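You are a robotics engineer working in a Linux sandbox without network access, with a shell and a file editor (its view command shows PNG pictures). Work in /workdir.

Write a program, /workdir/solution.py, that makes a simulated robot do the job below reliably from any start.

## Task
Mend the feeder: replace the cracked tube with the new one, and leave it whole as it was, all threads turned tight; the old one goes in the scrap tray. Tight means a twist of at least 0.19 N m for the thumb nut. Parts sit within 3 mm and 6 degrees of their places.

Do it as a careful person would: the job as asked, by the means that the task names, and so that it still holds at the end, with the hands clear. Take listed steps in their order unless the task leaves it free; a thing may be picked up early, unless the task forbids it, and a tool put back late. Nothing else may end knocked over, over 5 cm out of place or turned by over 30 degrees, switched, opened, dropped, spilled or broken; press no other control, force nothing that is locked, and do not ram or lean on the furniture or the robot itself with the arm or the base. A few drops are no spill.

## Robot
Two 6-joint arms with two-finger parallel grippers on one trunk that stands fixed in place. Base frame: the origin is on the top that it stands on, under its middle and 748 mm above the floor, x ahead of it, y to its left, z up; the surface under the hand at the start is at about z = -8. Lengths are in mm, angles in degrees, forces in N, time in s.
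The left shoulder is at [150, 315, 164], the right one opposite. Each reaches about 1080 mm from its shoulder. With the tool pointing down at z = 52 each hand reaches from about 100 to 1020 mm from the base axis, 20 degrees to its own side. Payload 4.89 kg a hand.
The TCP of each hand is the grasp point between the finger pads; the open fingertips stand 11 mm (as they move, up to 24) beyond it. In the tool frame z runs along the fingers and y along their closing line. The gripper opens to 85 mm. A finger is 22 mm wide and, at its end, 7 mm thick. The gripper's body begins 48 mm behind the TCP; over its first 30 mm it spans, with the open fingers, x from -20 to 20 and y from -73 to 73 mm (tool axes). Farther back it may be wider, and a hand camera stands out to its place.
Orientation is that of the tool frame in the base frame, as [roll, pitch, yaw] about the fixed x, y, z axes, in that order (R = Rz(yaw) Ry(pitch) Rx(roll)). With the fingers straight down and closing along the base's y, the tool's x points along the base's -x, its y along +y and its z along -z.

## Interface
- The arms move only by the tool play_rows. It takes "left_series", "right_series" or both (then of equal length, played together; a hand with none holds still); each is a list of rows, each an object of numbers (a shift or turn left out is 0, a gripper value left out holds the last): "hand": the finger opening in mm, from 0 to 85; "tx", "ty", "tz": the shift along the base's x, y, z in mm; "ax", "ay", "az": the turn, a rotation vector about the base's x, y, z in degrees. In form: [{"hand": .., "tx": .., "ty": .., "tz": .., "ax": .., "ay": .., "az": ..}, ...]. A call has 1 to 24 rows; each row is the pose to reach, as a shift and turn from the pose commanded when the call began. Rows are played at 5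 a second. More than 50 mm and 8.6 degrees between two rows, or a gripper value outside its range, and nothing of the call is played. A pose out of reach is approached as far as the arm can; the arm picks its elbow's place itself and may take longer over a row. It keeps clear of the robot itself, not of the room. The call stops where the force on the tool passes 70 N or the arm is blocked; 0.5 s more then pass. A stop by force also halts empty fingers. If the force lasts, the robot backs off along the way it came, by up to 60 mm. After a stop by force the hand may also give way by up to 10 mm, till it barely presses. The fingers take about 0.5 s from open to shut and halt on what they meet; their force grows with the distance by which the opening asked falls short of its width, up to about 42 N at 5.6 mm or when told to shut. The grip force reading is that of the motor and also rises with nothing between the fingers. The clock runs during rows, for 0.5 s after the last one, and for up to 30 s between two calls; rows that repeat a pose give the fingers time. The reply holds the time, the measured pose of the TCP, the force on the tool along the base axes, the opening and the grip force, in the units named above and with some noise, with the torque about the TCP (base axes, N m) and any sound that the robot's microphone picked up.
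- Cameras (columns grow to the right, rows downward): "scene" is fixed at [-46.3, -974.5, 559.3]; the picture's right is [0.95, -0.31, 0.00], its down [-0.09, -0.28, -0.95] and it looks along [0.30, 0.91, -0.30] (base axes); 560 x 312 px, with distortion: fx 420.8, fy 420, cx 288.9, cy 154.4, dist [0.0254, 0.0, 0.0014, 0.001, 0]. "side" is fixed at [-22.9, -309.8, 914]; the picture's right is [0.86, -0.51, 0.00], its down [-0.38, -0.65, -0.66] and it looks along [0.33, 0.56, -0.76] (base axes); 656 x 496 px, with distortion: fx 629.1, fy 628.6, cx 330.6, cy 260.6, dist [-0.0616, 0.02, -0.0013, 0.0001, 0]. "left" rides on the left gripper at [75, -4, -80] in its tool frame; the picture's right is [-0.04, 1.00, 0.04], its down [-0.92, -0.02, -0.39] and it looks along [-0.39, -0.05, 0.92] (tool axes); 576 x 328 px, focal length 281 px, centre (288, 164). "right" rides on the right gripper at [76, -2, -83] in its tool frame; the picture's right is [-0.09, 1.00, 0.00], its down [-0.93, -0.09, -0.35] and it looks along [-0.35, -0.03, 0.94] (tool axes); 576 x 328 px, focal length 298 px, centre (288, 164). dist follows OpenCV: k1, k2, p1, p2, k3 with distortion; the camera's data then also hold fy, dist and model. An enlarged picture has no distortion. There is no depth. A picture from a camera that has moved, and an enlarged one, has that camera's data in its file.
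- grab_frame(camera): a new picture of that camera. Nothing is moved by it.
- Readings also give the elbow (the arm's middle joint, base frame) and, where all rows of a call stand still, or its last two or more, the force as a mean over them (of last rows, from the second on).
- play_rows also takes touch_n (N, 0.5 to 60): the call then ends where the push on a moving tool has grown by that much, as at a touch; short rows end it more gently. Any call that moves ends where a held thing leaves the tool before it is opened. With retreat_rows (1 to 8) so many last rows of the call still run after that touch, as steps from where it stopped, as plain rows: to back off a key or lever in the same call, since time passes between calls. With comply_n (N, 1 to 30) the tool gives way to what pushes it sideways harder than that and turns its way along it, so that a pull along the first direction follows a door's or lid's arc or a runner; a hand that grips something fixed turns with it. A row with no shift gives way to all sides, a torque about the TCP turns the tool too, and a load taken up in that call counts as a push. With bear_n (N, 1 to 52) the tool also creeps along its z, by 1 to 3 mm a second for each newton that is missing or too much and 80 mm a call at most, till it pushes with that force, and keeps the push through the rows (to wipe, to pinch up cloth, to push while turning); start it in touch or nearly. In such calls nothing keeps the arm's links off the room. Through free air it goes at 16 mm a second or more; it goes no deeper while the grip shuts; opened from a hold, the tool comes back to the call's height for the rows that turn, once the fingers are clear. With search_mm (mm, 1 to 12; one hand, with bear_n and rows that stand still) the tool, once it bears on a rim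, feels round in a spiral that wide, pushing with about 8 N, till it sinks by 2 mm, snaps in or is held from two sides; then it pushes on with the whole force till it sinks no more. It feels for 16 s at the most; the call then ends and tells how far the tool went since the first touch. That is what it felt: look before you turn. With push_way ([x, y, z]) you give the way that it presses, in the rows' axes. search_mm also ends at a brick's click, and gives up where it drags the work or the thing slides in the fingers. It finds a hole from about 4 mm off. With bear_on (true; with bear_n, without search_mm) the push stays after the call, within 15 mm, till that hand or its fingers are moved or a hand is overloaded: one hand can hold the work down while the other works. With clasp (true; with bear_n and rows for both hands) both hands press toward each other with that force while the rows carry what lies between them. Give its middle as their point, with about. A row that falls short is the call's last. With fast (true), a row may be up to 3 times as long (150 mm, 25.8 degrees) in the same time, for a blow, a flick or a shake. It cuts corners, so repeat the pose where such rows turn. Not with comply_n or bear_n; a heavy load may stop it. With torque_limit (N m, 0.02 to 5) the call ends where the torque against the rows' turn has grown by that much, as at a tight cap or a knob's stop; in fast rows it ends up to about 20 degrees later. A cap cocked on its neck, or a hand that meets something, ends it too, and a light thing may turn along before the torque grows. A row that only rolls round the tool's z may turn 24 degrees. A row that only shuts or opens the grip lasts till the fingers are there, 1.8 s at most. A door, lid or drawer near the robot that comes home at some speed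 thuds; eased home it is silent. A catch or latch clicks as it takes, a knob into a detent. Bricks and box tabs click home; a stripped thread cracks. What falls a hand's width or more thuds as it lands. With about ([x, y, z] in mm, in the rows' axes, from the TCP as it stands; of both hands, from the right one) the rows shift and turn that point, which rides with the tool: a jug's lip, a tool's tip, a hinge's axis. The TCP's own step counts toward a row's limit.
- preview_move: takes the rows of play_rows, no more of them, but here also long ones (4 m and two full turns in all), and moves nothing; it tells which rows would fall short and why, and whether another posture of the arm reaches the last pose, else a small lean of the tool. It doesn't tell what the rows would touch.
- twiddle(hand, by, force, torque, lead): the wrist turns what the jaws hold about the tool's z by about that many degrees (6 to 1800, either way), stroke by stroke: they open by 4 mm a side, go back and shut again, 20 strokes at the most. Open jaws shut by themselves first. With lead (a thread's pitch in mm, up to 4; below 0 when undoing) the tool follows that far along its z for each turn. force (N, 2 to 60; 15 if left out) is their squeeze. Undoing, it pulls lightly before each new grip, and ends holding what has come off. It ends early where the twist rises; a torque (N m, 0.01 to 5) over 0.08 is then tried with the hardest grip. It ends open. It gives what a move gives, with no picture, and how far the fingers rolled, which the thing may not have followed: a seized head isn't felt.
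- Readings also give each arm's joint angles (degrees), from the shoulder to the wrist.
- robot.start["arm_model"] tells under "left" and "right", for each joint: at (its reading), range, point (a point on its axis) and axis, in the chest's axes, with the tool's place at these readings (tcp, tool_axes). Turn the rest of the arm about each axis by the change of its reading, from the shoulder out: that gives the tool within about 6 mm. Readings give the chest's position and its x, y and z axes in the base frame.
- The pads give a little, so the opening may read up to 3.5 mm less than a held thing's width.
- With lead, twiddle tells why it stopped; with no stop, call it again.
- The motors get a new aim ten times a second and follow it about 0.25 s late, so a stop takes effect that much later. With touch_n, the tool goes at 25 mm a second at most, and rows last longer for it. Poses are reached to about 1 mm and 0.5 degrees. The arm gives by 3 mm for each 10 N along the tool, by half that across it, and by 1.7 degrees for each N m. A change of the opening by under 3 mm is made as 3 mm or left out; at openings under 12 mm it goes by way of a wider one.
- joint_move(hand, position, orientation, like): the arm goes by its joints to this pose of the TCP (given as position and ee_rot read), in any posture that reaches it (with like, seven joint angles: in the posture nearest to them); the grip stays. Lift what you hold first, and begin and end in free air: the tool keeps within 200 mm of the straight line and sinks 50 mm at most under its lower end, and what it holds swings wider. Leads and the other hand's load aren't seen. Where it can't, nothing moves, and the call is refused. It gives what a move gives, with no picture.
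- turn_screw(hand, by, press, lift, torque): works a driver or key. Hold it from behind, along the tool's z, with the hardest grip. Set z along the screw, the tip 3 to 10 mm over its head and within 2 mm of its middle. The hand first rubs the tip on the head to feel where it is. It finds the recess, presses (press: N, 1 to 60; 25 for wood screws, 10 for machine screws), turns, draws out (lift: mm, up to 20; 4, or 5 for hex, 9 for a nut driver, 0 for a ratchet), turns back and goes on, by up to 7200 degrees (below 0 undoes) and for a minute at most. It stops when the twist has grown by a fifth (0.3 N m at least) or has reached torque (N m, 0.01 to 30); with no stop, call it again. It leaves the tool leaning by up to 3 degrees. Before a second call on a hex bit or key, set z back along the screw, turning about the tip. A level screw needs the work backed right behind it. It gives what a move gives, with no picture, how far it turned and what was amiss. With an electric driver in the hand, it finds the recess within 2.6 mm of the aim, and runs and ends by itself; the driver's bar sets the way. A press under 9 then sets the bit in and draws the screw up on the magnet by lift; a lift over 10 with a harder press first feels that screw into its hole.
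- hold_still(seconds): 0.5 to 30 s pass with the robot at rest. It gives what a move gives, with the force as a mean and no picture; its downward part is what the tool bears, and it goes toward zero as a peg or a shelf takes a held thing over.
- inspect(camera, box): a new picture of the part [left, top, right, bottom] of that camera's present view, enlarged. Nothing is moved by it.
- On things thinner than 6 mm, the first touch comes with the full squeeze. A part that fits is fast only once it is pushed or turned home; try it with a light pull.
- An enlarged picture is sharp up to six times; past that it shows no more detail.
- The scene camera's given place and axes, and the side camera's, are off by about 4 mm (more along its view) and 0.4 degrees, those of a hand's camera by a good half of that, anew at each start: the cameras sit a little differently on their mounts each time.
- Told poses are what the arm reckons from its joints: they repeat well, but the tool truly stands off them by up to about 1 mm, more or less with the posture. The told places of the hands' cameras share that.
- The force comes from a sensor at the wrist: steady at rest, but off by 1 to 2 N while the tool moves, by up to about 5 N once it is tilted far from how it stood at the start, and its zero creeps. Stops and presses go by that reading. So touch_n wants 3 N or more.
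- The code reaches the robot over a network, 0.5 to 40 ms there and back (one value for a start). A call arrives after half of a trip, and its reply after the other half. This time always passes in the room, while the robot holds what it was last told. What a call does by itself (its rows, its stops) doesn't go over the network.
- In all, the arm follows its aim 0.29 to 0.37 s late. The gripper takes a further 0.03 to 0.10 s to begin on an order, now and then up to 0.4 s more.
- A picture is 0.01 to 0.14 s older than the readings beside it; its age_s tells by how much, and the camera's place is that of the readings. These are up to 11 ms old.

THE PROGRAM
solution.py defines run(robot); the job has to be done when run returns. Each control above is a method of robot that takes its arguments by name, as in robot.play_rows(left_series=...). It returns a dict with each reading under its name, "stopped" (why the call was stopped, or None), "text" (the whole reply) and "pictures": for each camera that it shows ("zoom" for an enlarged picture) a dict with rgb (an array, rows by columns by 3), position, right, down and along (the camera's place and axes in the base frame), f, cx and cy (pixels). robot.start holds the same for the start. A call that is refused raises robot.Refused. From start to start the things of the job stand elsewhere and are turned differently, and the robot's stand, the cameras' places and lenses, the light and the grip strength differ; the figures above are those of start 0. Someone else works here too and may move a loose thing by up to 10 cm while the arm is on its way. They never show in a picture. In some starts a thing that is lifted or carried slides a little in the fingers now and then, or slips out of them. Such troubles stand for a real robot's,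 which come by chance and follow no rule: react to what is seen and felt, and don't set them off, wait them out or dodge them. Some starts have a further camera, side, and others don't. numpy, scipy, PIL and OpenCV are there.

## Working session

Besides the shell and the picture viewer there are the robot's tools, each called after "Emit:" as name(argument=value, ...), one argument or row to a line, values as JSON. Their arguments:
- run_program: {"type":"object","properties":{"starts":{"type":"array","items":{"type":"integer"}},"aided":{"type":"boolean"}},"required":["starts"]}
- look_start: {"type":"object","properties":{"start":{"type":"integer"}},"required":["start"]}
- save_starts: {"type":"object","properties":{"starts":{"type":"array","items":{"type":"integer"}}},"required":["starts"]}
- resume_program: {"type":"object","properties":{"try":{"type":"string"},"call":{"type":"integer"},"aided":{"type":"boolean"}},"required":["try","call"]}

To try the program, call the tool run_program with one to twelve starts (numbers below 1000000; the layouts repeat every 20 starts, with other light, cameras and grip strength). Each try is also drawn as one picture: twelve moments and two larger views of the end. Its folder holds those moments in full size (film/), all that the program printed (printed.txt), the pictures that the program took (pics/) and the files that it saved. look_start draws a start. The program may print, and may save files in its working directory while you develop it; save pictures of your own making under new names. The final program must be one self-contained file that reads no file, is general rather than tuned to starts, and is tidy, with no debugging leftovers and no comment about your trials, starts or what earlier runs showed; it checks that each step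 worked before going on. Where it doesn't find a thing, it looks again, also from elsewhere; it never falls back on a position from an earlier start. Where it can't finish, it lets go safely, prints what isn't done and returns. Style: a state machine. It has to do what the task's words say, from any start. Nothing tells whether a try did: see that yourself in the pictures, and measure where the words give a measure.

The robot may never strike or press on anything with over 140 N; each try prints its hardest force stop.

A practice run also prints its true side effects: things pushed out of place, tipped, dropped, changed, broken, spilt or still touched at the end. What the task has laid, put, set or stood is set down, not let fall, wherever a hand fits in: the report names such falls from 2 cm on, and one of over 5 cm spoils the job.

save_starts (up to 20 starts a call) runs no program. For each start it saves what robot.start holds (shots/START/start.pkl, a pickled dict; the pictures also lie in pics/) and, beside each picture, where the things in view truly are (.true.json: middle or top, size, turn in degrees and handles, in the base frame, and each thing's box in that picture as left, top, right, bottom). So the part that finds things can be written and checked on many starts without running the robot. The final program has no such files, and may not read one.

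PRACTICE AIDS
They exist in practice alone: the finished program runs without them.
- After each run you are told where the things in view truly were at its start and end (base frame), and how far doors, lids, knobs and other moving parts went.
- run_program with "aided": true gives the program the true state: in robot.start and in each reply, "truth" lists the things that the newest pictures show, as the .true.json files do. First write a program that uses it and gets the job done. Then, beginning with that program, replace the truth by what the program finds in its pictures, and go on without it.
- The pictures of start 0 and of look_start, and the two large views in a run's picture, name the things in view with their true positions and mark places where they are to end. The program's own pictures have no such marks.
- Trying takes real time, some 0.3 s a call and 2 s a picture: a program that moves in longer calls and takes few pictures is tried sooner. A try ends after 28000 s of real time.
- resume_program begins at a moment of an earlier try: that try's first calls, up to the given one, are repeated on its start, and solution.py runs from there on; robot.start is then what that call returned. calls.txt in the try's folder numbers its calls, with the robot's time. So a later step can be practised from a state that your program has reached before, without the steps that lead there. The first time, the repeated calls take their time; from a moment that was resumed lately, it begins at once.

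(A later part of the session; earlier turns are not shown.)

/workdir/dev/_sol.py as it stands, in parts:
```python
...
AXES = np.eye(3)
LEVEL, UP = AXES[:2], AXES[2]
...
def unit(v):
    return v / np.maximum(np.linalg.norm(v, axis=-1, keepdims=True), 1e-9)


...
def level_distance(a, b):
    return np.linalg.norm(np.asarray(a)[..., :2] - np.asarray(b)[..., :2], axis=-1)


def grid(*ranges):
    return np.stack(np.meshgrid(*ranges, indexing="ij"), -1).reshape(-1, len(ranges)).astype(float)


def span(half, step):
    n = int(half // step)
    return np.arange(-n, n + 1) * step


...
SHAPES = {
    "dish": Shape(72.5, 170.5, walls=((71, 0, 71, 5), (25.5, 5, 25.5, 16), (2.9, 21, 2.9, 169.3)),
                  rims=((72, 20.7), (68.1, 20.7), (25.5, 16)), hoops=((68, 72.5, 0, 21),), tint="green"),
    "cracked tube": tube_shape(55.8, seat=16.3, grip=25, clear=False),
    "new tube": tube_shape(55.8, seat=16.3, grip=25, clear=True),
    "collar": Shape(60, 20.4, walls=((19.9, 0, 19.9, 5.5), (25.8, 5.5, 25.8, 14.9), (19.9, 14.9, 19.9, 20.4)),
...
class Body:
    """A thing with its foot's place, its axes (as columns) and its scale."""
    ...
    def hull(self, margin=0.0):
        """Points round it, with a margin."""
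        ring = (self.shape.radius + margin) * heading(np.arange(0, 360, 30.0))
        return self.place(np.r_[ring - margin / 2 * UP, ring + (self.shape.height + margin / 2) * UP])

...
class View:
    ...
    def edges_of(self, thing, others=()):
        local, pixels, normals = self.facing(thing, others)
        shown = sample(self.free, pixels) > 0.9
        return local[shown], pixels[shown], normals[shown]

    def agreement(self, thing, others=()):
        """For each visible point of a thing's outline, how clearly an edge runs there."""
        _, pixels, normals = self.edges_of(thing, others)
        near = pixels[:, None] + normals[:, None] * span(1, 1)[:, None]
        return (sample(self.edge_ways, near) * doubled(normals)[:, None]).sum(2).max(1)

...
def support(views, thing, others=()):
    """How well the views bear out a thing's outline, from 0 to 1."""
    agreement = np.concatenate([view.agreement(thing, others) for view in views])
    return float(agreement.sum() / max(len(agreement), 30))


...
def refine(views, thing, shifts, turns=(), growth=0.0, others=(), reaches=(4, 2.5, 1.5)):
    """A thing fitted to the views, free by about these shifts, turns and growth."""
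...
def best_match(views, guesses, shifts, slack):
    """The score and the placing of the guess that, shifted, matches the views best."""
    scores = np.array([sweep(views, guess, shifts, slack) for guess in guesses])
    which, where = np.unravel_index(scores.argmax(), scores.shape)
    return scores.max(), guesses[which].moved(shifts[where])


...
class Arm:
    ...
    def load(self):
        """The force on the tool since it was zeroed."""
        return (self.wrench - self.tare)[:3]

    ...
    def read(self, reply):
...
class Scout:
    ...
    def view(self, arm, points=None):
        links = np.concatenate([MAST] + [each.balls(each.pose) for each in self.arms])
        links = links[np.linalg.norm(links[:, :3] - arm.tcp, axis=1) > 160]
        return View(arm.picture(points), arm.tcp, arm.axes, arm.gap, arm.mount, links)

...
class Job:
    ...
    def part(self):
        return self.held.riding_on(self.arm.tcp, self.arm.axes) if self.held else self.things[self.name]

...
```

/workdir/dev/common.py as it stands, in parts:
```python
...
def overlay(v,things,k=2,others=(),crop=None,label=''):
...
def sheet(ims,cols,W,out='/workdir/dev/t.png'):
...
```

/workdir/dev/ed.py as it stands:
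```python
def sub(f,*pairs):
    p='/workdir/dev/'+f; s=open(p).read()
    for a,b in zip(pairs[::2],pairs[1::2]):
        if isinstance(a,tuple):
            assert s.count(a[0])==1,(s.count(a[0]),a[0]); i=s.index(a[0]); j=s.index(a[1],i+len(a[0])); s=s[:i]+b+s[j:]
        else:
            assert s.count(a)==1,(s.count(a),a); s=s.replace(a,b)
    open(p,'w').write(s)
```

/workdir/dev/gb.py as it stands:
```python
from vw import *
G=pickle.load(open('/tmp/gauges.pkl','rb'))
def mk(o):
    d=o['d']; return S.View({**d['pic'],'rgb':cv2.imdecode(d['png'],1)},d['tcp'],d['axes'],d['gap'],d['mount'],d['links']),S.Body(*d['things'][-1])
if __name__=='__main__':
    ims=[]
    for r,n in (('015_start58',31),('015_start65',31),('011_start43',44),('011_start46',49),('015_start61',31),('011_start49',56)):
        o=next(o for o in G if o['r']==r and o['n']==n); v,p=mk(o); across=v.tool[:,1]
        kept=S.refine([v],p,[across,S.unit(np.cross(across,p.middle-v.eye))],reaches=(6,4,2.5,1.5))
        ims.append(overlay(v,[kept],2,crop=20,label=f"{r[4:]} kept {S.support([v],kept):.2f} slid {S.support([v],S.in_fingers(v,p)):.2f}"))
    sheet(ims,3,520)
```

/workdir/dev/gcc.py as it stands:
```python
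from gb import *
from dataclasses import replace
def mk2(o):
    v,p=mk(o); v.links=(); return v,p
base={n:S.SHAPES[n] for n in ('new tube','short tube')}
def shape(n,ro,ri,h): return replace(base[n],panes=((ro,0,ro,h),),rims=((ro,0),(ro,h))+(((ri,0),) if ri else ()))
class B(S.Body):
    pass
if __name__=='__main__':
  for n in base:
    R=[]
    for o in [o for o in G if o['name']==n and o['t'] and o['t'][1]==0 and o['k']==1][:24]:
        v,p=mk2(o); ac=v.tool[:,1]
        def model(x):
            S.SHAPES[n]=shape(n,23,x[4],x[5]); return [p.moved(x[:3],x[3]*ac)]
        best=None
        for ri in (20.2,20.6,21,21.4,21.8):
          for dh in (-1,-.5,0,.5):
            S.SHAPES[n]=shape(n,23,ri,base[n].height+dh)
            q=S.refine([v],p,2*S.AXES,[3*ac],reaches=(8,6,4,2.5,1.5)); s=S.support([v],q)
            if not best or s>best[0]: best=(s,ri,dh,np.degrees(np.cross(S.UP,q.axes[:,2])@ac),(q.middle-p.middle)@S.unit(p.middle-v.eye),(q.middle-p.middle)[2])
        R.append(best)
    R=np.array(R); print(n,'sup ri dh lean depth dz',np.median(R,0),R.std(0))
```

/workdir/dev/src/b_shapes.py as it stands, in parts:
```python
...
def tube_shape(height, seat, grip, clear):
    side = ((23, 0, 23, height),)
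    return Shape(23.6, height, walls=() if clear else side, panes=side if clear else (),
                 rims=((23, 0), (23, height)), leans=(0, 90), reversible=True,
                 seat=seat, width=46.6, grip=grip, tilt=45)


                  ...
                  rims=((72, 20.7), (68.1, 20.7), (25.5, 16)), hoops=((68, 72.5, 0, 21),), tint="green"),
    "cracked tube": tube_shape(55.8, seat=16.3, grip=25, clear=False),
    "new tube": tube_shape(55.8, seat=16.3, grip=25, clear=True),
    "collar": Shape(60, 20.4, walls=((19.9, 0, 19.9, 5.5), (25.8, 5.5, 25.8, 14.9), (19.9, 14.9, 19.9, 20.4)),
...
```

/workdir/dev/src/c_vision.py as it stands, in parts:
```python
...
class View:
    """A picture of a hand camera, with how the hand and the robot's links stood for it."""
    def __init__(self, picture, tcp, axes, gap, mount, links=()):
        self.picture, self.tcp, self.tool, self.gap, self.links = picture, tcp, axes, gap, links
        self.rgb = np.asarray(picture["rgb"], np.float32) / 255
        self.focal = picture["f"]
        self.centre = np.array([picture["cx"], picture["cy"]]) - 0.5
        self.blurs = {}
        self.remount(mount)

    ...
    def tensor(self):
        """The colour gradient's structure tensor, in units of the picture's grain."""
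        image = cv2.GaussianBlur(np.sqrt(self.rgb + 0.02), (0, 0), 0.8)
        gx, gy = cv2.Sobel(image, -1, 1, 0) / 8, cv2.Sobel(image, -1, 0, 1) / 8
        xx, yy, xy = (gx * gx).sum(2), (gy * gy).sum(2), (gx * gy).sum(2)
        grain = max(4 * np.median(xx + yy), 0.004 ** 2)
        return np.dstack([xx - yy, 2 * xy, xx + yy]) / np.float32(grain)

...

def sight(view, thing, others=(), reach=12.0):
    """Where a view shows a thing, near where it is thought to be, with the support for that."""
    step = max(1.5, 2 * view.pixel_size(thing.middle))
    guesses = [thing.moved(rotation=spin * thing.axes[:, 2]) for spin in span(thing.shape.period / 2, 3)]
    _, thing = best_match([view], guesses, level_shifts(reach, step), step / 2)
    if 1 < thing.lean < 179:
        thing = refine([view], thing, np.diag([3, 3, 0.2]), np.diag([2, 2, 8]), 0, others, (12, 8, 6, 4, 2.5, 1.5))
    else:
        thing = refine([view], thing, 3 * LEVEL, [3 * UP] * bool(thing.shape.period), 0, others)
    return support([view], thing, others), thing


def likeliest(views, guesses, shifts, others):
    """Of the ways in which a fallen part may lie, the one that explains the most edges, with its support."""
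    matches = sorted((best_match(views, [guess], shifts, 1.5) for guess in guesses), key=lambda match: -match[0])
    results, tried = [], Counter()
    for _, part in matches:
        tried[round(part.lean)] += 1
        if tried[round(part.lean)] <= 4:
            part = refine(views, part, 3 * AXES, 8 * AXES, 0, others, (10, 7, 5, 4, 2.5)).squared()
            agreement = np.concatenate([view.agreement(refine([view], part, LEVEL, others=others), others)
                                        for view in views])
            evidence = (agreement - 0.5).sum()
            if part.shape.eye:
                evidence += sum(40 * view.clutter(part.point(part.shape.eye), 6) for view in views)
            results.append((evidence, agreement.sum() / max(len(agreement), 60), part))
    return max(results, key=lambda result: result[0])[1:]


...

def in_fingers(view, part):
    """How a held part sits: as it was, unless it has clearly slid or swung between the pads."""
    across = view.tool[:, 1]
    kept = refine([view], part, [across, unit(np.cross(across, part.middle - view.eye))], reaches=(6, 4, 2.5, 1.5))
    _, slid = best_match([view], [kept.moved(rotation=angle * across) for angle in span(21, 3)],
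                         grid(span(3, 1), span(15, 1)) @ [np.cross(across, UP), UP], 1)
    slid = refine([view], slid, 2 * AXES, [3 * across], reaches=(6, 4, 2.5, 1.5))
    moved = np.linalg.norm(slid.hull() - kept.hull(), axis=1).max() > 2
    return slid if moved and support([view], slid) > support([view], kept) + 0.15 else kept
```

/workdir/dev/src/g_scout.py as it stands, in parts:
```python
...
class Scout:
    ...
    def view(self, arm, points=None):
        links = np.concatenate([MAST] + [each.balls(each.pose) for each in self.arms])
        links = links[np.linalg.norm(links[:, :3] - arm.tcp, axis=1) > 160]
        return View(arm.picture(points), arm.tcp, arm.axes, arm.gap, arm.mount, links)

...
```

```bash
cd /workdir/dev && cat > gd.py <<'E'
from gcc import *
import time
from collections import defaultdict
def new(view,part,margin=0.1,K=3,info=False):
    across=view.tool[:,1]; reaches=(8,6,4,2.5,1.5)
    kept=S.refine([view],part,[across,S.unit(np.cross(across,part.middle-view.eye))],reaches=reaches)
    shifts=S.grid(S.span(3,1),S.span(15,1))@[np.cross(across,S.UP),S.UP]
    ms=sorted((S.best_match([view],[kept.moved(rotation=a*across)],shifts,1) for a in S.span(21,3)),key=lambda m:-m[0])
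    c=[S.refine([view],g,2*S.AXES,[3*across],reaches=reaches) for g in [kept]+[g for _,g in ms[:K]]]
    slid=max(c,key=lambda t:S.support([view],t))
    if info: print('   kept %.2f'%S.support([view],kept),' '.join('%.2f@%.1f'%(S.support([view],t),lean(view,t)) for t in c))
    moved=np.linalg.norm(slid.hull()-kept.hull(),axis=1).max()>2
    return slid if moved and S.support([view],slid)>S.support([view],kept)+margin else kept
def lean(v,t): return np.degrees(np.cross(S.UP,t.axes[:,2])@v.tool[:,1])
if __name__=='__main__':
  for ri in (0,21.3):
    for n in base: S.SHAPES[n]=shape(n,23.2,ri,base[n].height+(0.8 if n=='new tube' else 0.3))
    print('ri',ri)
    for r,n in (('015_start58',31),('015_start58',73),('015_start65',31),('011_start43',44),('011_start46',49),('015_start61',31),('011_start49',56),('011_start49',57),('015_start58',128)):
        o=next(o for o in G if o['r']==r and o['n']==n); v,p=mk2(o); print(r,n,'true',o['t'] and o['t'][1],end=''); new(v,p,info=True)
E
python3 gd.py
```

```text
ri 0
015_start58 31 true None   kept 0.40 0.46@-1.9 0.61@-4.3 0.59@-3.4 0.60@0.2
015_start58 73 true None   kept 0.37 0.47@-2.3 0.60@-4.5 0.59@-4.0 0.59@-6.6
015_start65 31 true None   kept 0.50 0.79@-4.4 0.79@-4.4 0.79@-4.4 0.79@-4.4
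011_start43 44 true 0   kept 0.53 0.56@-0.4 0.56@-3.9 0.56@-0.4 0.51@-5.8
011_start46 49 true 6   kept 0.56 0.58@0.1 0.72@6.0 0.72@6.0 0.58@0.4
015_start61 31 true None   kept 0.58 0.69@-2.5 0.66@-0.0 0.69@-2.6 0.68@-2.7
011_start49 56 true 0   kept 0.61 0.71@0.2 0.68@-1.8 0.71@0.1 0.63@-2.8
011_start49 57 true 3   kept 0.61 0.65@0.9 0.65@0.9 0.65@0.9 0.48@-0.4
015_start58 128 true None   kept 0.30 0.54@-0.1 0.54@-2.7 0.31@17.4 0.50@-3.7
ri 21.3
015_start58 31 true None   kept 0.44 0.44@-0.2 0.54@0.1 0.53@-3.2 0.51@-4.4
015_start58 73 true None   kept 0.40 0.41@-0.1 0.52@0.3 0.50@-5.1 0.52@0.2
015_start65 31 true None   kept 0.47 0.68@-4.4 0.68@-4.4 0.68@-4.4 0.68@-4.4
011_start43 44 true 0   kept 0.50 0.56@-2.5 0.56@-2.5 0.41@22.0 0.56@-2.5
011_start46 49 true 6   kept 0.53 0.54@0.0 0.67@5.4 0.65@3.7 0.54@1.2
015_start61 31 true None   kept 0.53 0.64@-1.8 0.64@-1.9 0.64@-1.8 0.63@-2.1
011_start49 56 true 0   kept 0.52 0.64@-0.5 0.64@-1.8 0.64@-0.5 0.37@14.3
011_start49 57 true 3   kept 0.51 0.51@1.0 0.51@1.0 0.51@1.0 0.46@-4.3
015_start58 128 true None   kept 0.33 0.49@-1.6 0.33@17.4 0.48@-1.7 0.39@19.1
```

```bash
cd /workdir/dev && grep register ../runs/015_start58/log.txt | cut -c1-170; python3 - <<'E'
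import sys; sys.argv=['x']
from gd import *
ims=[]
for r,n,angs in (('015_start58',31,(0,-4.3)),('015_start58',115,(0,))):
    o=next(o for o in G if o['r']==r and o['n']==n); v,p=mk2(o); ac=v.tool[:,1]
    shifts=S.grid(S.span(5,.5),S.span(5,.5),S.span(1.5,.5))@[np.cross(ac,S.UP),S.UP,ac]
    for a in angs:
        q=S.best_match([v],[p.moved(rotation=a*ac)],shifts,.3)[1]; q=S.refine([v],q,2*S.AXES,[.1*ac])
        ims.append(overlay(v,[q],2,crop=20,label=f"v{n} {a} {S.support([v],q):.2f} {((q.middle-p.middle)@np.array([np.cross(ac,S.UP),S.UP,ac]).T).round(1)}"))
sheet(ims,3,560)
E
```

```text
  register [(1, 0.87), (2, 0.83)] [218.9 151.1  -1.8] 1.127 [[1.15, 0.38, -0.07, -0.35, 0.18, -0.23], [-0.98, -0.35, -0.47, 0.09, -0.2, -0.01]] 
  register [(10, 0.85), (11, 0.83), (12, 0.71), (13, 0.74), (14, 0.88)] [218.1 150.1  -6. ] 1.131 [[-0.18, -1.28, -0.83, 0.05, -0.16, 0.06]] 
```

View /workdir/dev/t.png

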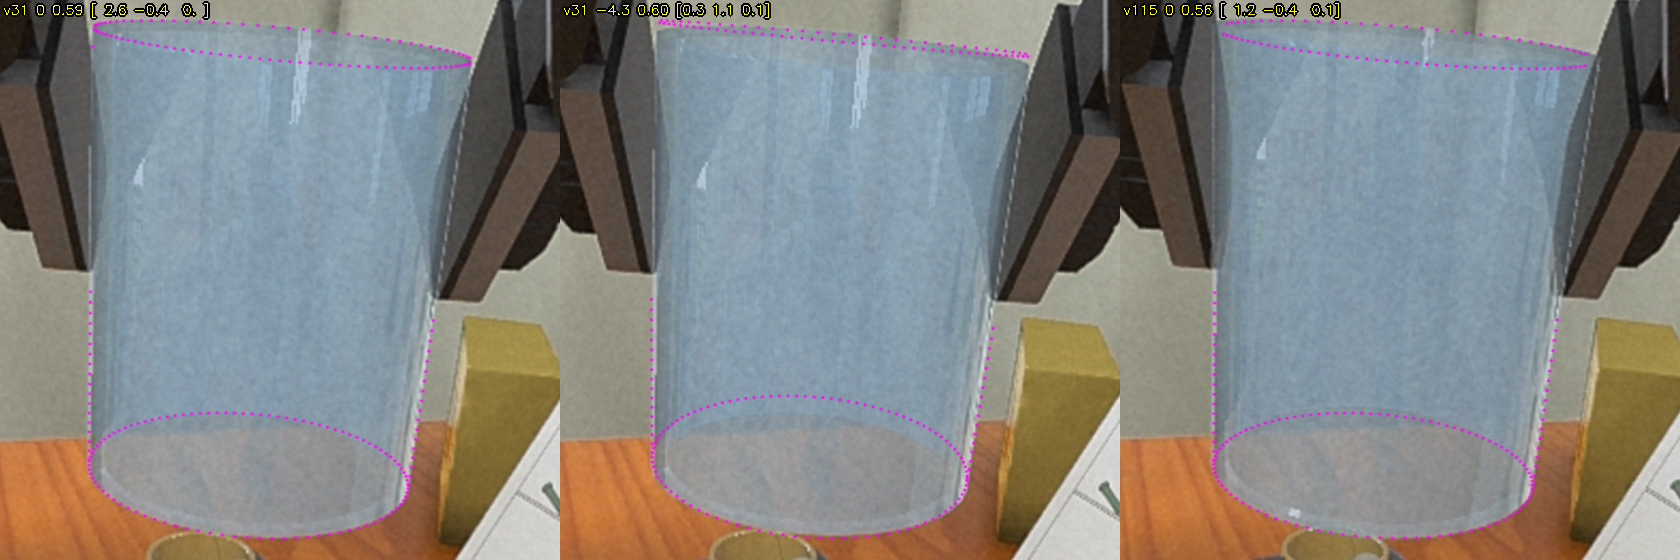

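```bash
cd /workdir/dev && python3 - <<'E'
from ed import sub
sub('src/c_vision.py','''        self.blurs = {}
''','''        self.smoothing, self.blurs = 0.8, {}
''','(0, 0), 0.8)','(0, 0), self.smoothing)','0.004 ** 2)','(0.0032 / self.smoothing) ** 2)')
E
python3 - <<'E'
import sys; sys.argv=['x']
from gd import *
for n in base: S.SHAPES[n]=shape(n,23.2,0,base[n].height+(0.8 if n=='new tube' else 0.3))
for sm in (1.5,2.2):
    print('sm',sm)
    for r,n in (('015_start58',31),('015_start58',73),('015_start65',31),('011_start43',44),('011_start46',49),('015_start61',31),('011_start49',56),('011_start49',57),('015_start58',128)):
        o=next(o for o in G if o['r']==r and o['n']==n); v,p=mk2(o); v.smoothing=sm; print(r,n,'true',o['t'] and o['t'][1],end=''); new(v,p,info=True)
E
```

```text
sm 1.5
015_start58 31 true None   kept 0.44 0.45@-1.4 0.63@-3.8 0.60@-3.3 0.61@0.5
015_start58 73 true None   kept 0.42 0.45@-1.9 0.62@-4.3 0.62@-4.1 0.59@0.5
015_start65 31 true None   kept 0.52 0.79@-4.4 0.79@-4.4 0.79@-4.4 0.79@-4.4
011_start43 44 true 0   kept 0.49 0.57@-2.5 0.57@-2.5 0.57@-2.5 0.48@-4.9
011_start46 49 true 6   kept 0.54 0.58@0.3 0.58@0.4 0.69@6.0 0.69@5.9
015_start61 31 true None   kept 0.59 0.67@-2.5 0.66@0.1 0.67@-2.5 0.67@-2.6
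011_start49 56 true 0   kept 0.61 0.72@-0.0 0.72@-0.0 0.68@-1.7 0.63@-2.7
011_start49 57 true 3   kept 0.60 0.64@0.9 0.64@0.9 0.64@0.9 0.50@-1.5
015_start58 128 true None   kept 0.32 0.55@-0.1 0.54@-2.7 0.36@17.5 0.55@-5.0
sm 2.2
015_start58 31 true None   kept 0.44 0.44@-0.6 0.61@-4.3 0.57@-3.1 0.57@0.7
015_start58 73 true None   kept 0.42 0.42@-1.6 0.59@-4.2 0.57@-3.3 0.56@0.6
015_start65 31 true None   kept 0.52 0.76@-4.4 0.76@-4.4 0.76@-4.4 0.76@-4.4
011_start43 44 true 0   kept 0.46 0.50@-2.5 0.50@-2.5 0.50@-2.5 0.48@-4.9
011_start46 49 true 6   kept 0.54 0.57@0.4 0.57@0.5 0.62@6.0 0.62@6.0
015_start61 31 true None   kept 0.59 0.62@-2.6 0.64@0.2 0.62@-2.6 0.62@-2.7
011_start49 56 true 0   kept 0.62 0.69@0.1 0.69@0.0 0.65@-1.7 0.48@-5.4
011_start49 57 true 3   kept 0.58 0.59@1.0 0.59@1.0 0.59@1.0 0.59@1.0
015_start58 128 true None   kept 0.32 0.53@-0.1 0.52@-2.8 0.38@17.4 0.42@19.1
```

```bash
cd /workdir/dev && python3 - <<'E'
from ed import sub
sub('src/c_vision.py','''        self.smoothing, self.blurs = 0.8, {}
''','''        self.blurs = {}
''','(0, 0), self.smoothing)','(0, 0), 0.8)','(0.0032 / self.smoothing) ** 2)','0.004 ** 2)')
E
cat > ge.py <<'E'
from gd import *
for n in base: S.SHAPES[n]=shape(n,23.2,0,base[n].height+(0.8 if n=='new tube' else 0.3))
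def half(o,k):
    d=o['d']; im=cv2.imdecode(d['png'],1); p=d['pic']
    im=cv2.resize(im,None,fx=1/k,fy=1/k,interpolation=cv2.INTER_AREA)
    return S.View({**p,'rgb':im,'f':p['f']/k,'cx':p['cx']/k,'cy':p['cy']/k},d['tcp'],d['axes'],d['gap'],d['mount']),S.Body(*d['things'][-1])
def cands(view,part,reaches):
    across=view.tool[:,1]
    kept=S.refine([view],part,[across,S.unit(np.cross(across,part.middle-view.eye))],reaches=reaches)
    shifts=S.grid(S.span(5,1),S.span(15,1))@[np.cross(across,S.UP),S.UP]
    ms=[S.best_match([view],[kept.moved(rotation=a*across)],shifts,1) for a in S.span(21,3)]
    c=[kept,S.refine([view],ms[7][1],2*S.AXES,reaches=reaches)]
    return c+[S.refine([view],g,2*S.AXES,[3*across],reaches=reaches) for _,g in sorted(ms,key=lambda m:-m[0])[:3]]
if __name__=='__main__':
  k=int(sys.argv[1]); rng=np.random.default_rng(0); out=[]
  for o in G:
    v,p=half(o,k); ac=v.tool[:,1]
    if o['t'] and o['t'][1]>0 or np.linalg.norm(p.middle-o['mid'])>3.5 or o['k']>1 and 'tube' not in o['name'] or o['r'][-2:] in ('65','61') and o['name']=='new tube': continue
    for pert in (0,1):
        q=p.moved(rng.uniform(-2,2)*np.cross(ac,S.UP)+rng.uniform(-5,5)*S.UP,rng.choice([-1,1])*rng.uniform(4,8)*ac) if pert else p
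        c=cands(v,q,(6,4,2.5,1.5))
        out.append((o['r'],o['n'],o['name'],pert,[(S.support([v],t),lean(v,t)-lean(v,p),S.level_distance(t.at,p.at),np.linalg.norm(t.hull()-c[0].hull(),axis=1).max()) for t in c]))
  pickle.dump(out,open(f'/tmp/ge{k}.pkl','wb'))
E
(python3 ge.py 1 & python3 ge.py 2; wait); cat > gf.py <<'E'
import pickle,numpy as np
from collections import defaultdict
for k in (1,2):
  out=pickle.load(open(f'/tmp/ge{k}.pkl','rb'))
  for m1,m2 in ((.15,.15),(.1,.15),(.08,.12),(.05,.1),(.05,.08),(.03,.06)):
    st=defaultdict(lambda:np.zeros(5,int))
    for r,n,name,pert,c in out:
        c=np.array(c); b=c[(c[:,0]-[0,m1,m2,m2,m2]).argmax()]
        st[name][0]+=1-pert; st[name][1+2*pert]+=abs(b[1])>2.5; st[name][2+2*pert]+=b[2]>3
    print(k,m1,m2,' '.join(f"{n[:5]}{'/'.join(map(str,s))}" for n,s in st.items()))
E
python3 gf.py
```

```text
1 0.15 0.15 nut60/0/0/5/0 roof55/0/0/7/0 ring53/0/0/4/0 short61/2/8/5/9 colla61/0/0/2/2 crack30/0/0/6/0 new t52/5/4/13/7
1 0.1 0.15 nut60/0/0/5/0 roof55/0/0/7/0 ring53/0/0/7/0 short61/1/7/5/9 colla61/0/0/3/2 crack30/0/0/7/0 new t52/4/4/15/8
1 0.08 0.12 nut60/0/0/2/0 roof55/0/0/4/0 ring53/0/0/5/0 short61/2/8/5/9 colla61/1/1/3/2 crack30/0/0/7/0 new t52/6/5/14/8
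1 0.05 0.1 nut60/0/0/1/0 roof55/0/0/2/0 ring53/0/0/6/0 short61/2/8/5/9 colla61/1/2/3/2 crack30/0/0/5/0 new t52/6/5/14/8
1 0.05 0.08 nut60/0/0/1/0 roof55/0/0/1/0 ring53/0/0/3/0 short61/2/8/5/9 colla61/1/2/3/2 crack30/0/0/3/0 new t52/8/5/12/7
1 0.03 0.06 nut60/0/0/1/0 roof55/0/0/1/0 ring53/0/0/2/0 short61/2/8/5/9 colla61/1/2/3/2 crack30/0/0/3/0 new t52/9/5/12/7
2 0.15 0.15 nut60/0/0/36/0 roof55/0/0/18/0 ring53/0/0/14/4 short61/3/3/9/8 colla61/0/0/12/12 crack30/0/0/15/3 new t52/4/1/22/9
2 0.1 0.15 nut60/0/0/38/2 roof55/0/0/23/0 ring53/0/0/30/18 short61/2/6/9/8 colla61/0/0/13/12 crack30/0/0/19/3 new t52/3/3/24/8
2 0.08 0.12 nut60/0/0/29/2 roof55/0/0/19/0 ring53/0/0/22/11 short61/2/6/9/8 colla61/1/1/9/13 crack30/0/0/17/1 new t52/6/4/22/8
2 0.05 0.1 nut60/0/0/29/3 roof55/0/0/19/0 ring53/0/0/29/19 short61/2/7/9/8 colla61/1/1/8/14 crack30/0/0/16/1 new t52/4/5/22/7
2 0.05 0.08 nut60/0/0/23/3 roof55/0/0/12/0 ring53/0/0/18/8 short61/2/7/9/8 colla61/1/1/6/14 crack30/0/0/16/1 new t52/7/5/19/6
2 0.03 0.06 nut60/0/0/18/3 roof55/0/0/8/0 ring53/0/0/17/7 short61/2/7/8/7 colla61/1/1/5/14 crack30/1/0/16/0 new t52/8/5/18/6
```

```bash
cd /workdir/dev && python3 - <<'E'
import sys; sys.argv=['x']
from ge import *
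out=pickle.load(open('/tmp/ge1.pkl','rb')); ims=[]
for r,n,name,pert,c in out:
    c=np.array(c); i=(c[:,0]-[0,.08,.12,.12,.12]).argmax(); b=c[i]
    if not pert and (abs(b[1])>2.5 or b[2]>3):
        o=next(o for o in G if o['r']==r and o['n']==n); v,p=half(o,1); q=cands(v,p,(6,4,2.5,1.5))[i]
        e=o['t'] and [round(float(S.level_distance(x.middle,o['t'][0])),1) for x in (p,q)]
        print(r[1:3]+r[9:],n,o['k'],name[:5],' '.join('%.2f@%.0f/%.1f'%tuple(x[:3]) for x in c),e)
        if o['k']==1: ims.append(overlay(v,[q],2,crop=20,label=f'{r[9:]} v{n}'))
sheet(ims[:8],4,440)
E
```

```text
1142 44 2 short 0.40@0/0.2 0.65@0/3.7 0.65@0/3.7 0.61@-2/3.5 0.52@-4/6.8 [2.6, 1.8]
1143 32 2 new t 0.43@0/0.3 0.56@0/1.4 0.65@-4/1.0 0.63@-4/1.9 0.56@-0/1.5 [0.4, 1.6]
1144 44 2 short 0.54@0/0.7 0.54@0/1.1 0.67@-6/4.9 0.61@-4/3.1 0.65@-7/6.2 [0.7, 3.2]
1145 32 2 new t 0.42@0/0.4 0.59@0/2.0 0.63@-4/4.1 0.65@-4/2.1 0.59@0/2.0 [0.7, 0.5]
1145 44 2 short 0.44@0/0.4 0.62@0/4.2 0.64@-1/4.5 0.64@-1/4.5 0.49@-5/2.1 [0.7, 3.7]
1146 93 2 short 0.40@0/0.1 0.51@0/4.2 0.64@-5/7.3 0.59@-4/5.4 0.61@-7/7.9 [0.9, 4.4]
1147 44 2 new t 0.48@0/0.5 0.58@0/4.4 0.67@-6/3.6 0.59@-8/1.8 0.58@-2/4.3 [0.8, 5.8]
1350 54 1 short 0.45@0/0.7 0.65@0/3.4 0.65@0/3.3 0.65@2/2.4 0.65@0/3.4 [2.2, 1.3]
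1351 50 2 new t 0.50@0/0.2 0.72@0/3.0 0.65@-4/2.8 0.72@-0/3.0 0.55@-7/6.6 [0.5, 2.7]
1352 41 1 short 0.34@0/0.2 0.78@0/3.2 0.79@0/3.2 0.79@0/3.2 0.79@0/3.2 [2.1, 1.1]
1354 58 1 short 0.55@0/0.7 0.78@0/3.5 0.80@1/3.4 0.80@1/3.4 0.70@-1/4.9 [1.5, 2.1]
1558 31 1 new t 0.43@0/0.2 0.60@0/4.4 0.60@-6/5.9 0.59@-3/4.8 0.60@0/4.4 None
1558 59 1 new t 0.48@0/0.2 0.49@0/0.8 0.62@6/0.5 0.49@2/0.5 0.62@6/0.3 None
1558 73 1 new t 0.40@0/0.2 0.59@0/4.5 0.60@-5/5.6 0.59@-4/5.0 0.58@0/4.4 None
1558 101 1 new t 0.45@0/0.4 0.50@0/1.7 0.63@5/1.0 0.63@5/1.0 0.50@1/1.5 None
1558 115 1 new t 0.49@0/0.5 0.56@0/2.7 0.63@-6/3.5 0.62@-2/3.0 0.62@-2/3.0 None
1558 128 1 short 0.30@0/0.9 0.54@0/4.1 0.54@-3/4.9 0.51@-5/5.5 0.54@-0/4.1 None
1560 24 1 colla 0.55@0/0.1 0.54@0/0.9 0.57@2/1.0 0.57@2/0.8 0.69@4/3.0 None
```

View /workdir/dev/t.png

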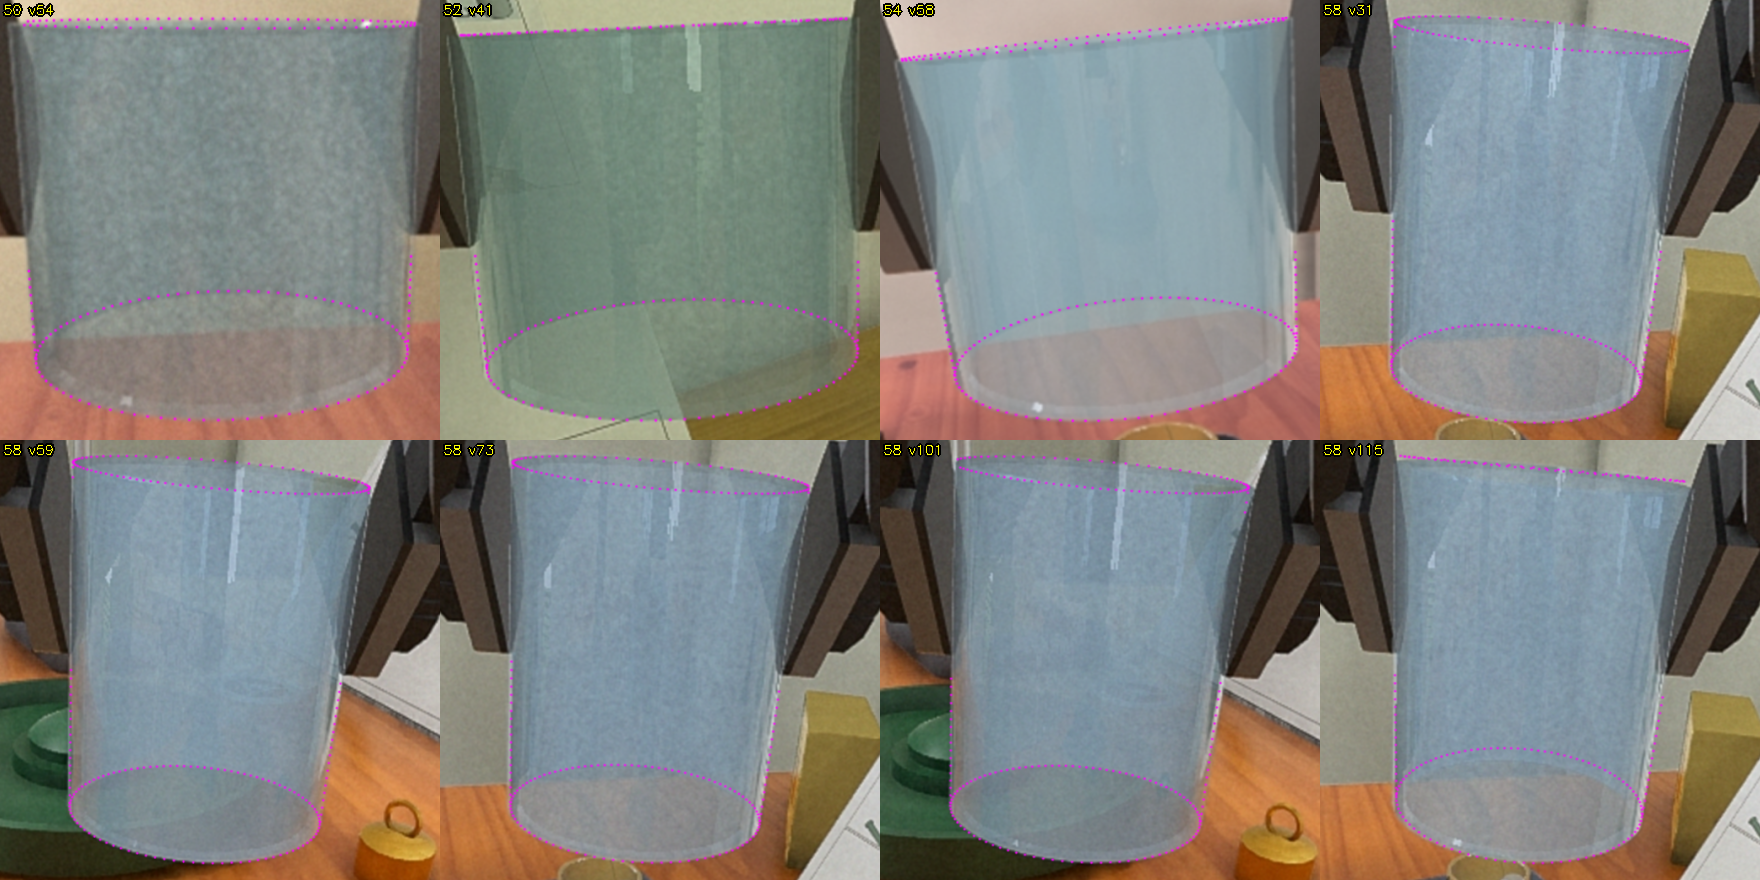

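```bash
cd /workdir/dev && cat > gg.py <<'E'
from gd import *
def cover(view,thing):
    local,pixels,normals=view.edges_of(thing)
    apart=pixels-pixels[:,None]
    twins=(np.linalg.norm(local-local[:,None],axis=2)>8)&(np.linalg.norm(apart,axis=2)<6)&(np.abs((apart*normals[:,None]).sum(2))<4)
    return (view.agreement(thing)/(1+twins.any(1))).sum()/max(len(local),30)
def cands(view,part):
    across=view.tool[:,1]; reaches=(6,4,2.5,1.5); plane=np.array([across,S.unit(np.cross(across,part.middle-view.eye))])
    _,kept=S.best_match([view],[S.replace(part,scale=part.scale*(1+g)) for g in S.span(0.035,0.01)],S.grid(S.span(1,.5),S.span(2,.5))@plane,0.5)
    kept=S.refine([view],kept,plane,growth=0.01)
    shifts=S.grid(S.span(5,1),S.span(15,1))@[np.cross(across,S.UP),S.UP]
    ms=[S.best_match([view],[kept.moved(rotation=a*across)],shifts,1) for a in S.span(21,3)]
    c=[kept,S.refine([view],ms[7][1],2*S.AXES,reaches=reaches)]
    return c+[S.refine([view],g,2*S.AXES,[3*across],reaches=reaches) for _,g in sorted(ms,key=lambda m:-m[0])[:3]]
S.SHAPES['new tube']=shape('new tube',23,0,56.4)
if __name__=='__main__':
  k=int(sys.argv[1]); rng=np.random.default_rng(0); out=[]
  for o in G[k::2]:
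    v,p=mk2(o); ac=v.tool[:,1]
    if o['t'] and o['t'][1]>0 or np.linalg.norm(p.middle-o['mid'])>3.5 or o['k']>1 and 'tube' not in o['name'] or o['r'][-2:] in ('65','61') and o['name']=='new tube' or o['r'][-2:]=='58' and o['n'] in (32,59,74,101): continue
    for pert in (0,1):
        q=p.moved(rng.uniform(-2,2)*np.cross(ac,S.UP)+rng.uniform(-5,5)*S.UP,rng.choice([-1,1])*rng.uniform(4,8)*ac) if pert else p
        c=cands(v,q)
        out.append((o['r'],o['n'],o['name'],pert,[(cover(v,t),lean(v,t)-lean(v,p),S.level_distance(t.at,p.at),S.support([v],t)) for t in c]))
  pickle.dump(out,open(f'/tmp/gg{k}.pkl','wb'))
E
(python3 gg.py 0 & python3 gg.py 1; wait); cat > gf.py <<'E'
import pickle,numpy as np
from collections import defaultdict
out=sum((pickle.load(open(f'/tmp/gg{k}.pkl','rb')) for k in (0,1)),[])
for col in (0,3):
  for m1,m2 in ((9,.12),(.08,.12),(9,.08),(.08,.08),(9,.05)):
    st=defaultdict(lambda:np.zeros(5,int))
    for r,n,name,pert,c in out:
        c=np.array(c); b=c[(c[:,col]-[0,m1,m2,m2,m2]).argmax()]
        st[name][0]+=1-pert; st[name][1+2*pert]+=abs(b[1])>2.5; st[name][2+2*pert]+=b[2]>3
    print(col,m1,m2,' '.join(f"{n[:5]}{'/'.join(map(str,s))}" for n,s in st.items()))
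for r,n,name,pert,c in out:
    c=np.array(c); b=c[(c[:,0]-[0,.08,.08,.08,.08]).argmax()]
    if not pert and (abs(b[1])>2.5 or b[2]>3): print(r[1:3]+r[9:],n,name[:5],' '.join('%.2f@%.0f/%.1f'%tuple(x[:3]) for x in c))
E
python3 gf.py
```

```text
0 9 0.12 nut60/0/0/4/3 ring53/0/0/8/2 colla61/0/0/4/17 new t48/0/0/17/16 short61/1/1/13/19 roof55/0/0/6/13 crack30/0/0/6/10
0 0.08 0.12 nut60/0/0/4/3 ring53/0/0/8/2 colla61/0/0/4/17 new t48/0/0/17/16 short61/1/1/13/19 roof55/0/0/6/13 crack30/0/0/6/10
0 9 0.08 nut60/0/0/1/3 ring53/0/0/2/3 colla61/1/1/3/17 new t48/1/0/10/13 short61/2/2/8/16 roof55/0/0/0/12 crack30/0/0/1/8
0 0.08 0.08 nut60/0/0/1/3 ring53/0/0/2/3 colla61/1/1/3/17 new t48/1/0/10/13 short61/2/2/8/16 roof55/0/0/0/12 crack30/0/0/1/8
0 9 0.05 nut60/0/0/0/3 ring53/0/0/0/3 colla61/1/1/2/18 new t48/3/0/10/13 short61/3/3/8/16 roof55/0/0/0/12 crack30/0/0/0/8
3 9 0.12 nut60/0/0/7/2 ring53/0/0/11/1 colla61/1/0/5/18 new t48/1/0/9/12 short61/1/1/8/16 roof55/0/0/12/14 crack30/0/0/8/9
3 0.08 0.12 nut60/0/0/7/2 ring53/0/0/12/2 colla61/1/0/5/18 new t48/1/0/11/12 short61/1/1/8/16 roof55/0/0/12/14 crack30/0/0/9/10
3 9 0.08 nut60/0/0/4/2 ring53/0/0/2/3 colla61/1/0/4/18 new t48/3/0/8/11 short61/2/2/8/16 roof55/0/0/2/12 crack30/0/0/3/8
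3 0.08 0.08 nut60/0/0/4/2 ring53/0/0/2/3 colla61/1/0/4/18 new t48/3/0/8/11 short61/2/2/8/16 roof55/0/0/2/12 crack30/0/0/3/8
3 9 0.05 nut60/0/0/4/2 ring53/0/0/1/3 colla61/1/1/4/18 new t48/4/0/8/11 short61/2/2/5/17 roof55/0/0/0/12 crack30/0/0/2/8
1146 93 short 0.49@0/0.3 0.49@0/0.3 0.57@-5/1.8 0.46@-3/0.8 0.59@-7/4.5
1147 44 new t 0.52@0/0.3 0.59@0/3.1 0.56@-5/2.4 0.61@-8/1.6 0.56@-4/3.0
1144 44 short 0.54@0/0.9 0.54@0/0.9 0.67@-7/4.4 0.47@-4/1.1 0.65@-7/5.9
1357 29 colla 0.57@0/0.3 0.60@0/3.0 0.61@0/3.3 0.67@1/3.2 0.54@-1/1.0
1560 80 colla 0.53@0/0.3 0.47@0/2.6 0.62@3/2.4 0.61@2/1.6 0.59@3/0.6
```

```bash
cd /workdir/dev && python3 - <<'E'
from ed import sub
sub('gg.py',"S.span(0.035,0.01)","S.span(0.025,0.012)","[kept.moved(rotation=a*across)]","[S.replace(kept,scale=part.scale).moved(rotation=a*across)]",
"ms[7][1],2*S.AXES,reaches","ms[7][1],2*S.AXES,[3*across],reaches")
sub('gf.py',"((9,.12),(.08,.12),(9,.08),(.08,.08),(9,.05))","((.12,.12),(.1,.1),(9,.08),(.08,.08),(.06,.06))","for col in (0,3)","for col in (0,)")
E
(python3 gg.py 0 & python3 gg.py 1; wait); python3 gf.py; python3 - <<'E'
import sys; sys.argv=['x']
from gg import *
for r,n in (('015_start65',31),('011_start46',49),('015_start61',31),('011_start40',78),('011_start43',20),('011_start43',55),('013_start57',59)):
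    o=next(o for o in G if o['r']==r and o['n']==n); v,p=mk2(o); print(r,n,o['name'],'true',o['t'] and o['t'][1],' '.join('%.2f@%.1f'%(cover(v,t),lean(v,t)) for t in cands(v,p)))
E
```

```text
0 0.12 0.12 nut60/0/0/5/0 ring53/0/0/7/0 colla61/0/0/3/2 new t48/0/0/15/10 short61/1/1/14/11 roof55/0/0/6/5 crack30/0/0/7/5
0 0.1 0.1 nut60/0/0/2/0 ring53/0/0/3/0 colla61/1/1/3/2 new t48/0/0/12/9 short61/2/2/13/10 roof55/0/0/3/2 crack30/0/0/4/2
0 9 0.08 nut60/0/0/2/0 ring53/0/0/2/0 colla61/1/1/2/3 new t48/0/0/11/8 short61/2/2/9/9 roof55/0/0/0/0 crack30/0/0/2/0
0 0.08 0.08 nut60/0/0/2/0 ring53/0/0/2/0 colla61/1/1/2/2 new t48/0/0/10/7 short61/2/2/10/10 roof55/0/0/0/0 crack30/0/0/2/0
0 0.06 0.06 nut60/0/0/1/0 ring53/0/0/1/0 colla61/1/1/2/2 new t48/3/1/10/7 short61/2/2/10/10 roof55/0/0/0/0 crack30/0/0/1/0
1146 93 short 0.49@0/0.3 0.50@-0/3.3 0.62@-5/6.7 0.45@-3/3.8 0.61@-7/7.0
1144 44 short 0.54@0/0.9 0.55@-0/1.0 0.66@-7/4.3 0.47@-4/1.0 0.64@-7/5.5
1357 29 colla 0.57@0/0.3 0.62@0/2.3 0.62@0/2.3 0.68@1/3.3 0.54@-1/0.5
1560 80 colla 0.53@0/0.3 0.60@2/1.6 0.63@3/2.5 0.60@2/1.6 0.59@3/0.8
015_start65 31 new tube true None 0.49@0.0 0.63@-4.4 0.63@-4.4 0.63@-4.4 0.63@-4.4
011_start46 49 new tube true 6 0.46@0.0 0.48@0.3 0.71@5.9 0.48@0.3 0.71@5.8
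015_start61 31 new tube true None 0.64@0.0 0.63@-0.1 0.52@-2.7 0.63@-0.1 0.50@-2.9
011_start40 78 nut true 11 0.36@0.3 0.54@5.2 0.81@11.0 0.81@10.9 0.81@10.8
011_start43 20 ring true 0 0.22@-0.2 0.90@-0.1 0.90@-0.1 0.90@-0.2 0.90@0.0
011_start43 55 roof true 2 0.50@-0.0 0.93@1.2 0.93@1.2 0.93@1.2 0.79@5.6
013_start57 59 collar true 7 0.41@-0.1 0.42@-0.1 0.54@-2.8 0.64@-6.2 0.63@-7.6
```

```bash
cd /workdir/dev && python3 - <<'E'
from ed import sub
s=open('src/c_vision.py').read(); i=s.index('def in_fingers')
open('src/c_vision.py','w').write(s[:i]+'''def coverage(view, part):
    """Like support, but an edge on which two stretches of the outline fall counts only once."""
    local, pixels, normals = view.edges_of(part)
    apart = pixels - pixels[:, None]
    twins = ((np.linalg.norm(local - local[:, None], axis=2) > 8) & (np.linalg.norm(apart, axis=2) < 6)
             & (np.abs((apart * normals[:, None]).sum(2)) < 4))
    return (view.agreement(part) / (1 + twins.any(1))).sum() / max(len(local), 30)


def in_fingers(view, part):
    """How a held part sits: as it was, unless it has clearly slid or swung between the pads."""
    across = view.tool[:, 1]
    plane = np.array([across, unit(np.cross(across, part.middle - view.eye))])
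    sizes = [replace(part, scale=part.scale * (1 + growth)) for growth in span(0.025, 0.012)]
    _, sized = best_match([view], sizes, grid(span(1, 0.5), span(2, 0.5)) @ plane, 0.5)
    sized = refine([view], sized, plane, growth=0.01)
    kept = replace(sized, scale=part.scale)
    swings = [kept.moved(rotation=angle * across) for angle in span(21, 3)]
    guesses = ranked([view], swings, grid(span(5, 1), span(15, 1)) @ [np.cross(across, UP), UP], 1)
    slid = max((refine([view], guess, 2 * AXES, [3 * across], reaches=(6, 4, 2.5, 1.5)) for guess in guesses[:3]),
               key=lambda fitted: coverage(view, fitted))
    return slid if coverage(view, slid) > coverage(view, sized) + 0.11 else kept


''')
sub('src/c_vision.py','''def sight(view''','''def ranked(views, guesses, shifts, slack):
    """Each guess at its best shift, the best matching first."""
    matches = (best_match(views, [guess], shifts, slack) for guess in guesses)
    return [guess for _, guess in sorted(matches, key=lambda match: -match[0])]


def sight(view''','''    matches = sorted((best_match(views, [guess], shifts, 1.5) for guess in guesses), key=lambda match: -match[0])
''','','for _, part in matches:','for part in ranked(views, guesses, shifts, 1.5):')
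sub('src/g_scout.py','''        links = links[np.linalg.norm(links[:, :3] - arm.tcp, axis=1) > 160]
''','''        away = np.linalg.norm(links[:, :3] - arm.tcp, axis=1)
        farthest = np.inf if points is None else np.linalg.norm(points - arm.tcp, axis=1).max()
        links = links[(away > 160) & (away < farthest)]
''')
sub('src/b_shapes.py','"cracked tube": tube_shape(55.8','"cracked tube": tube_shape(56.2','"new tube": tube_shape(55.8','"new tube": tube_shape(56.2')
E
awk '/STATE aim new/{f=1} f' ../runs/015_start63/log.txt | sed 's/  */ /g; s/\[ /[/g; s/ \]/]/g; s/ lean 0.0//; s/stopped in row/STOP/' | cut -c1-125 | head -44 | tail -40
```

```text
STATE pick new tube #279 t424
 r#280 t425 r travel<pick n4 [377.3 -348.8 117.8 79.8 45.1] g70.4 F[0.6 4.8 5.5] M-0.01 
 sight v57 0.62 new tube mid [389.8 -276.4 28.3] yaw 0 moved [-0.8 -3.6 0.] 
 sight v58 0.62 new tube mid [389.8 -275.6 28.3] yaw 0 moved [-0.9 -2.8 0.] 
 !! pick Trouble('the new tube is not where it was')
STATE recover new tube #282 t425
 r#283 t427 r free_hand<recover n7 [365. -418.1 187.7 79.8 44.9] g70.4 F[0.2 4.5 4.9] M-0.06 
STATE review new tube #283 t427
 r#284 t431 r travel<withdraw n14 [310.4 -229.9 669.6 0.1 -20.2] g85.1 F[-0.4 1.8 0.7] M0.07 
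 r#285 t433 l man_lookouts<look_from_above n7 [310.1 230.3 670.2 0.3 -15.8] g85.1 F[-0.3 1.6 -0.5] M0.06 
 sight v59 0.74 feeder mid [351.1 -132.2 87.1] yaw 21 moved [-0.1 0.5 0.] 
 sight v60 0.79 feeder mid [350.2 -131.8 87.1] yaw 21 moved [-0.9 1. 0.] 
 sight v61 0.79 feeder mid [350.1 -131.8 87.1] yaw 21 moved [-1. 0.9 0.] 
 sight v62 0.79 tray mid [346.5 151.9 13.4] yaw 7 moved [-2.8 -2.2 0.] 
 sight v63 0.89 nut mid [360.6 0.6 14.1] yaw 138 moved [-0.1 0.5 0.] 
 sight v64 0.84 roof mid [235.2 -25. 19.7] yaw -57 moved [-0.1 -0.2 0.] 
 sight v65 0.91 ring mid [435.7 -24.5 6.4] yaw -57 moved [0.5 0.4 0.] 
 sight v66 0.74 short tube mid [260.5 -224.8 19.8] yaw -57 moved [-0.5 0.1 0.] 
 sight v67 0.59 short tube mid [259.6 -226.1 19.8] yaw -57 moved [-1.4 -1.2 0.] 
 sight v68 0.86 collar mid [160. -173.9 10.2] yaw 27 moved [-0.7 0.5 0.] 
 sight v69 0.80 cracked tube mid [348.2 154.6 32.3] yaw 21 moved [-0.8 0.7 0.] 
 r#367 t464 r viewpoints<<genexpr> n4 [315.8 -218.5 668.7 0.1 -21.8] g85.1 F[-0.4 1.4 1.3] M0.06 
 !! seek Trouble('the right arm fell short of its goal')
 !! review Trouble('the right arm fell short of its goal')
STATE recover new tube #367 t464
STATE review new tube #367 t464
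 r#368 t465 r travel<withdraw n1 [309.9 -230.1 670.1 0.1 -20.5] g85.1 F[-0.3 1.4 1.1] M0.03 
 sight v140 0.73 feeder mid [351.2 -132.4 87.1] yaw 21 moved [0.1 0.4 0.] 
 sight v141 0.79 feeder mid [351.2 -132.6 87.1] yaw 21 moved [0.1 0.1 0.] 
 sight v142 0.79 feeder mid [351.1 -132.6 87.1] yaw 21 moved [-0. 0.1 0.] 
 sight v143 0.78 tray mid [346.8 151.6 13.4] yaw 7 moved [-2.5 -2.5 0.] 
 sight v144 0.91 nut mid [360.6 0.7 14.1] yaw 138 moved [-0. 0.7 0.] 
 sight v145 0.84 roof mid [235.2 -24.9 19.7] yaw -57 moved [-0.1 -0.2 0.] 
 sight v146 0.92 ring mid [435.7 -24.8 6.4] yaw -57 moved [0.5 0.1 0.] 
 sight v147 0.74 short tube mid [260.6 -225.1 19.8] yaw -57 moved [-0.4 -0.1 0.] 
 sight v148 0.61 short tube mid [259.8 -226.2 19.8] yaw -57 moved [-1.2 -1.2 0.] 
 sight v149 0.87 collar mid [160.2 -174.3 10.2] yaw 27 moved [-0.5 0.1 0.] 
 sight v150 0.81 cracked tube mid [348.3 154. 32.3] yaw 21 moved [-0.8 0.1 0.] 
 r#450 t495 r viewpoints<<genexpr> n4 [314.9 -219.2 669.6 -0.4 -21.6] g85.1 F[-0.5 0.9 1.5] M0.02 
 !! seek Trouble('the right arm fell short of its goal')
```

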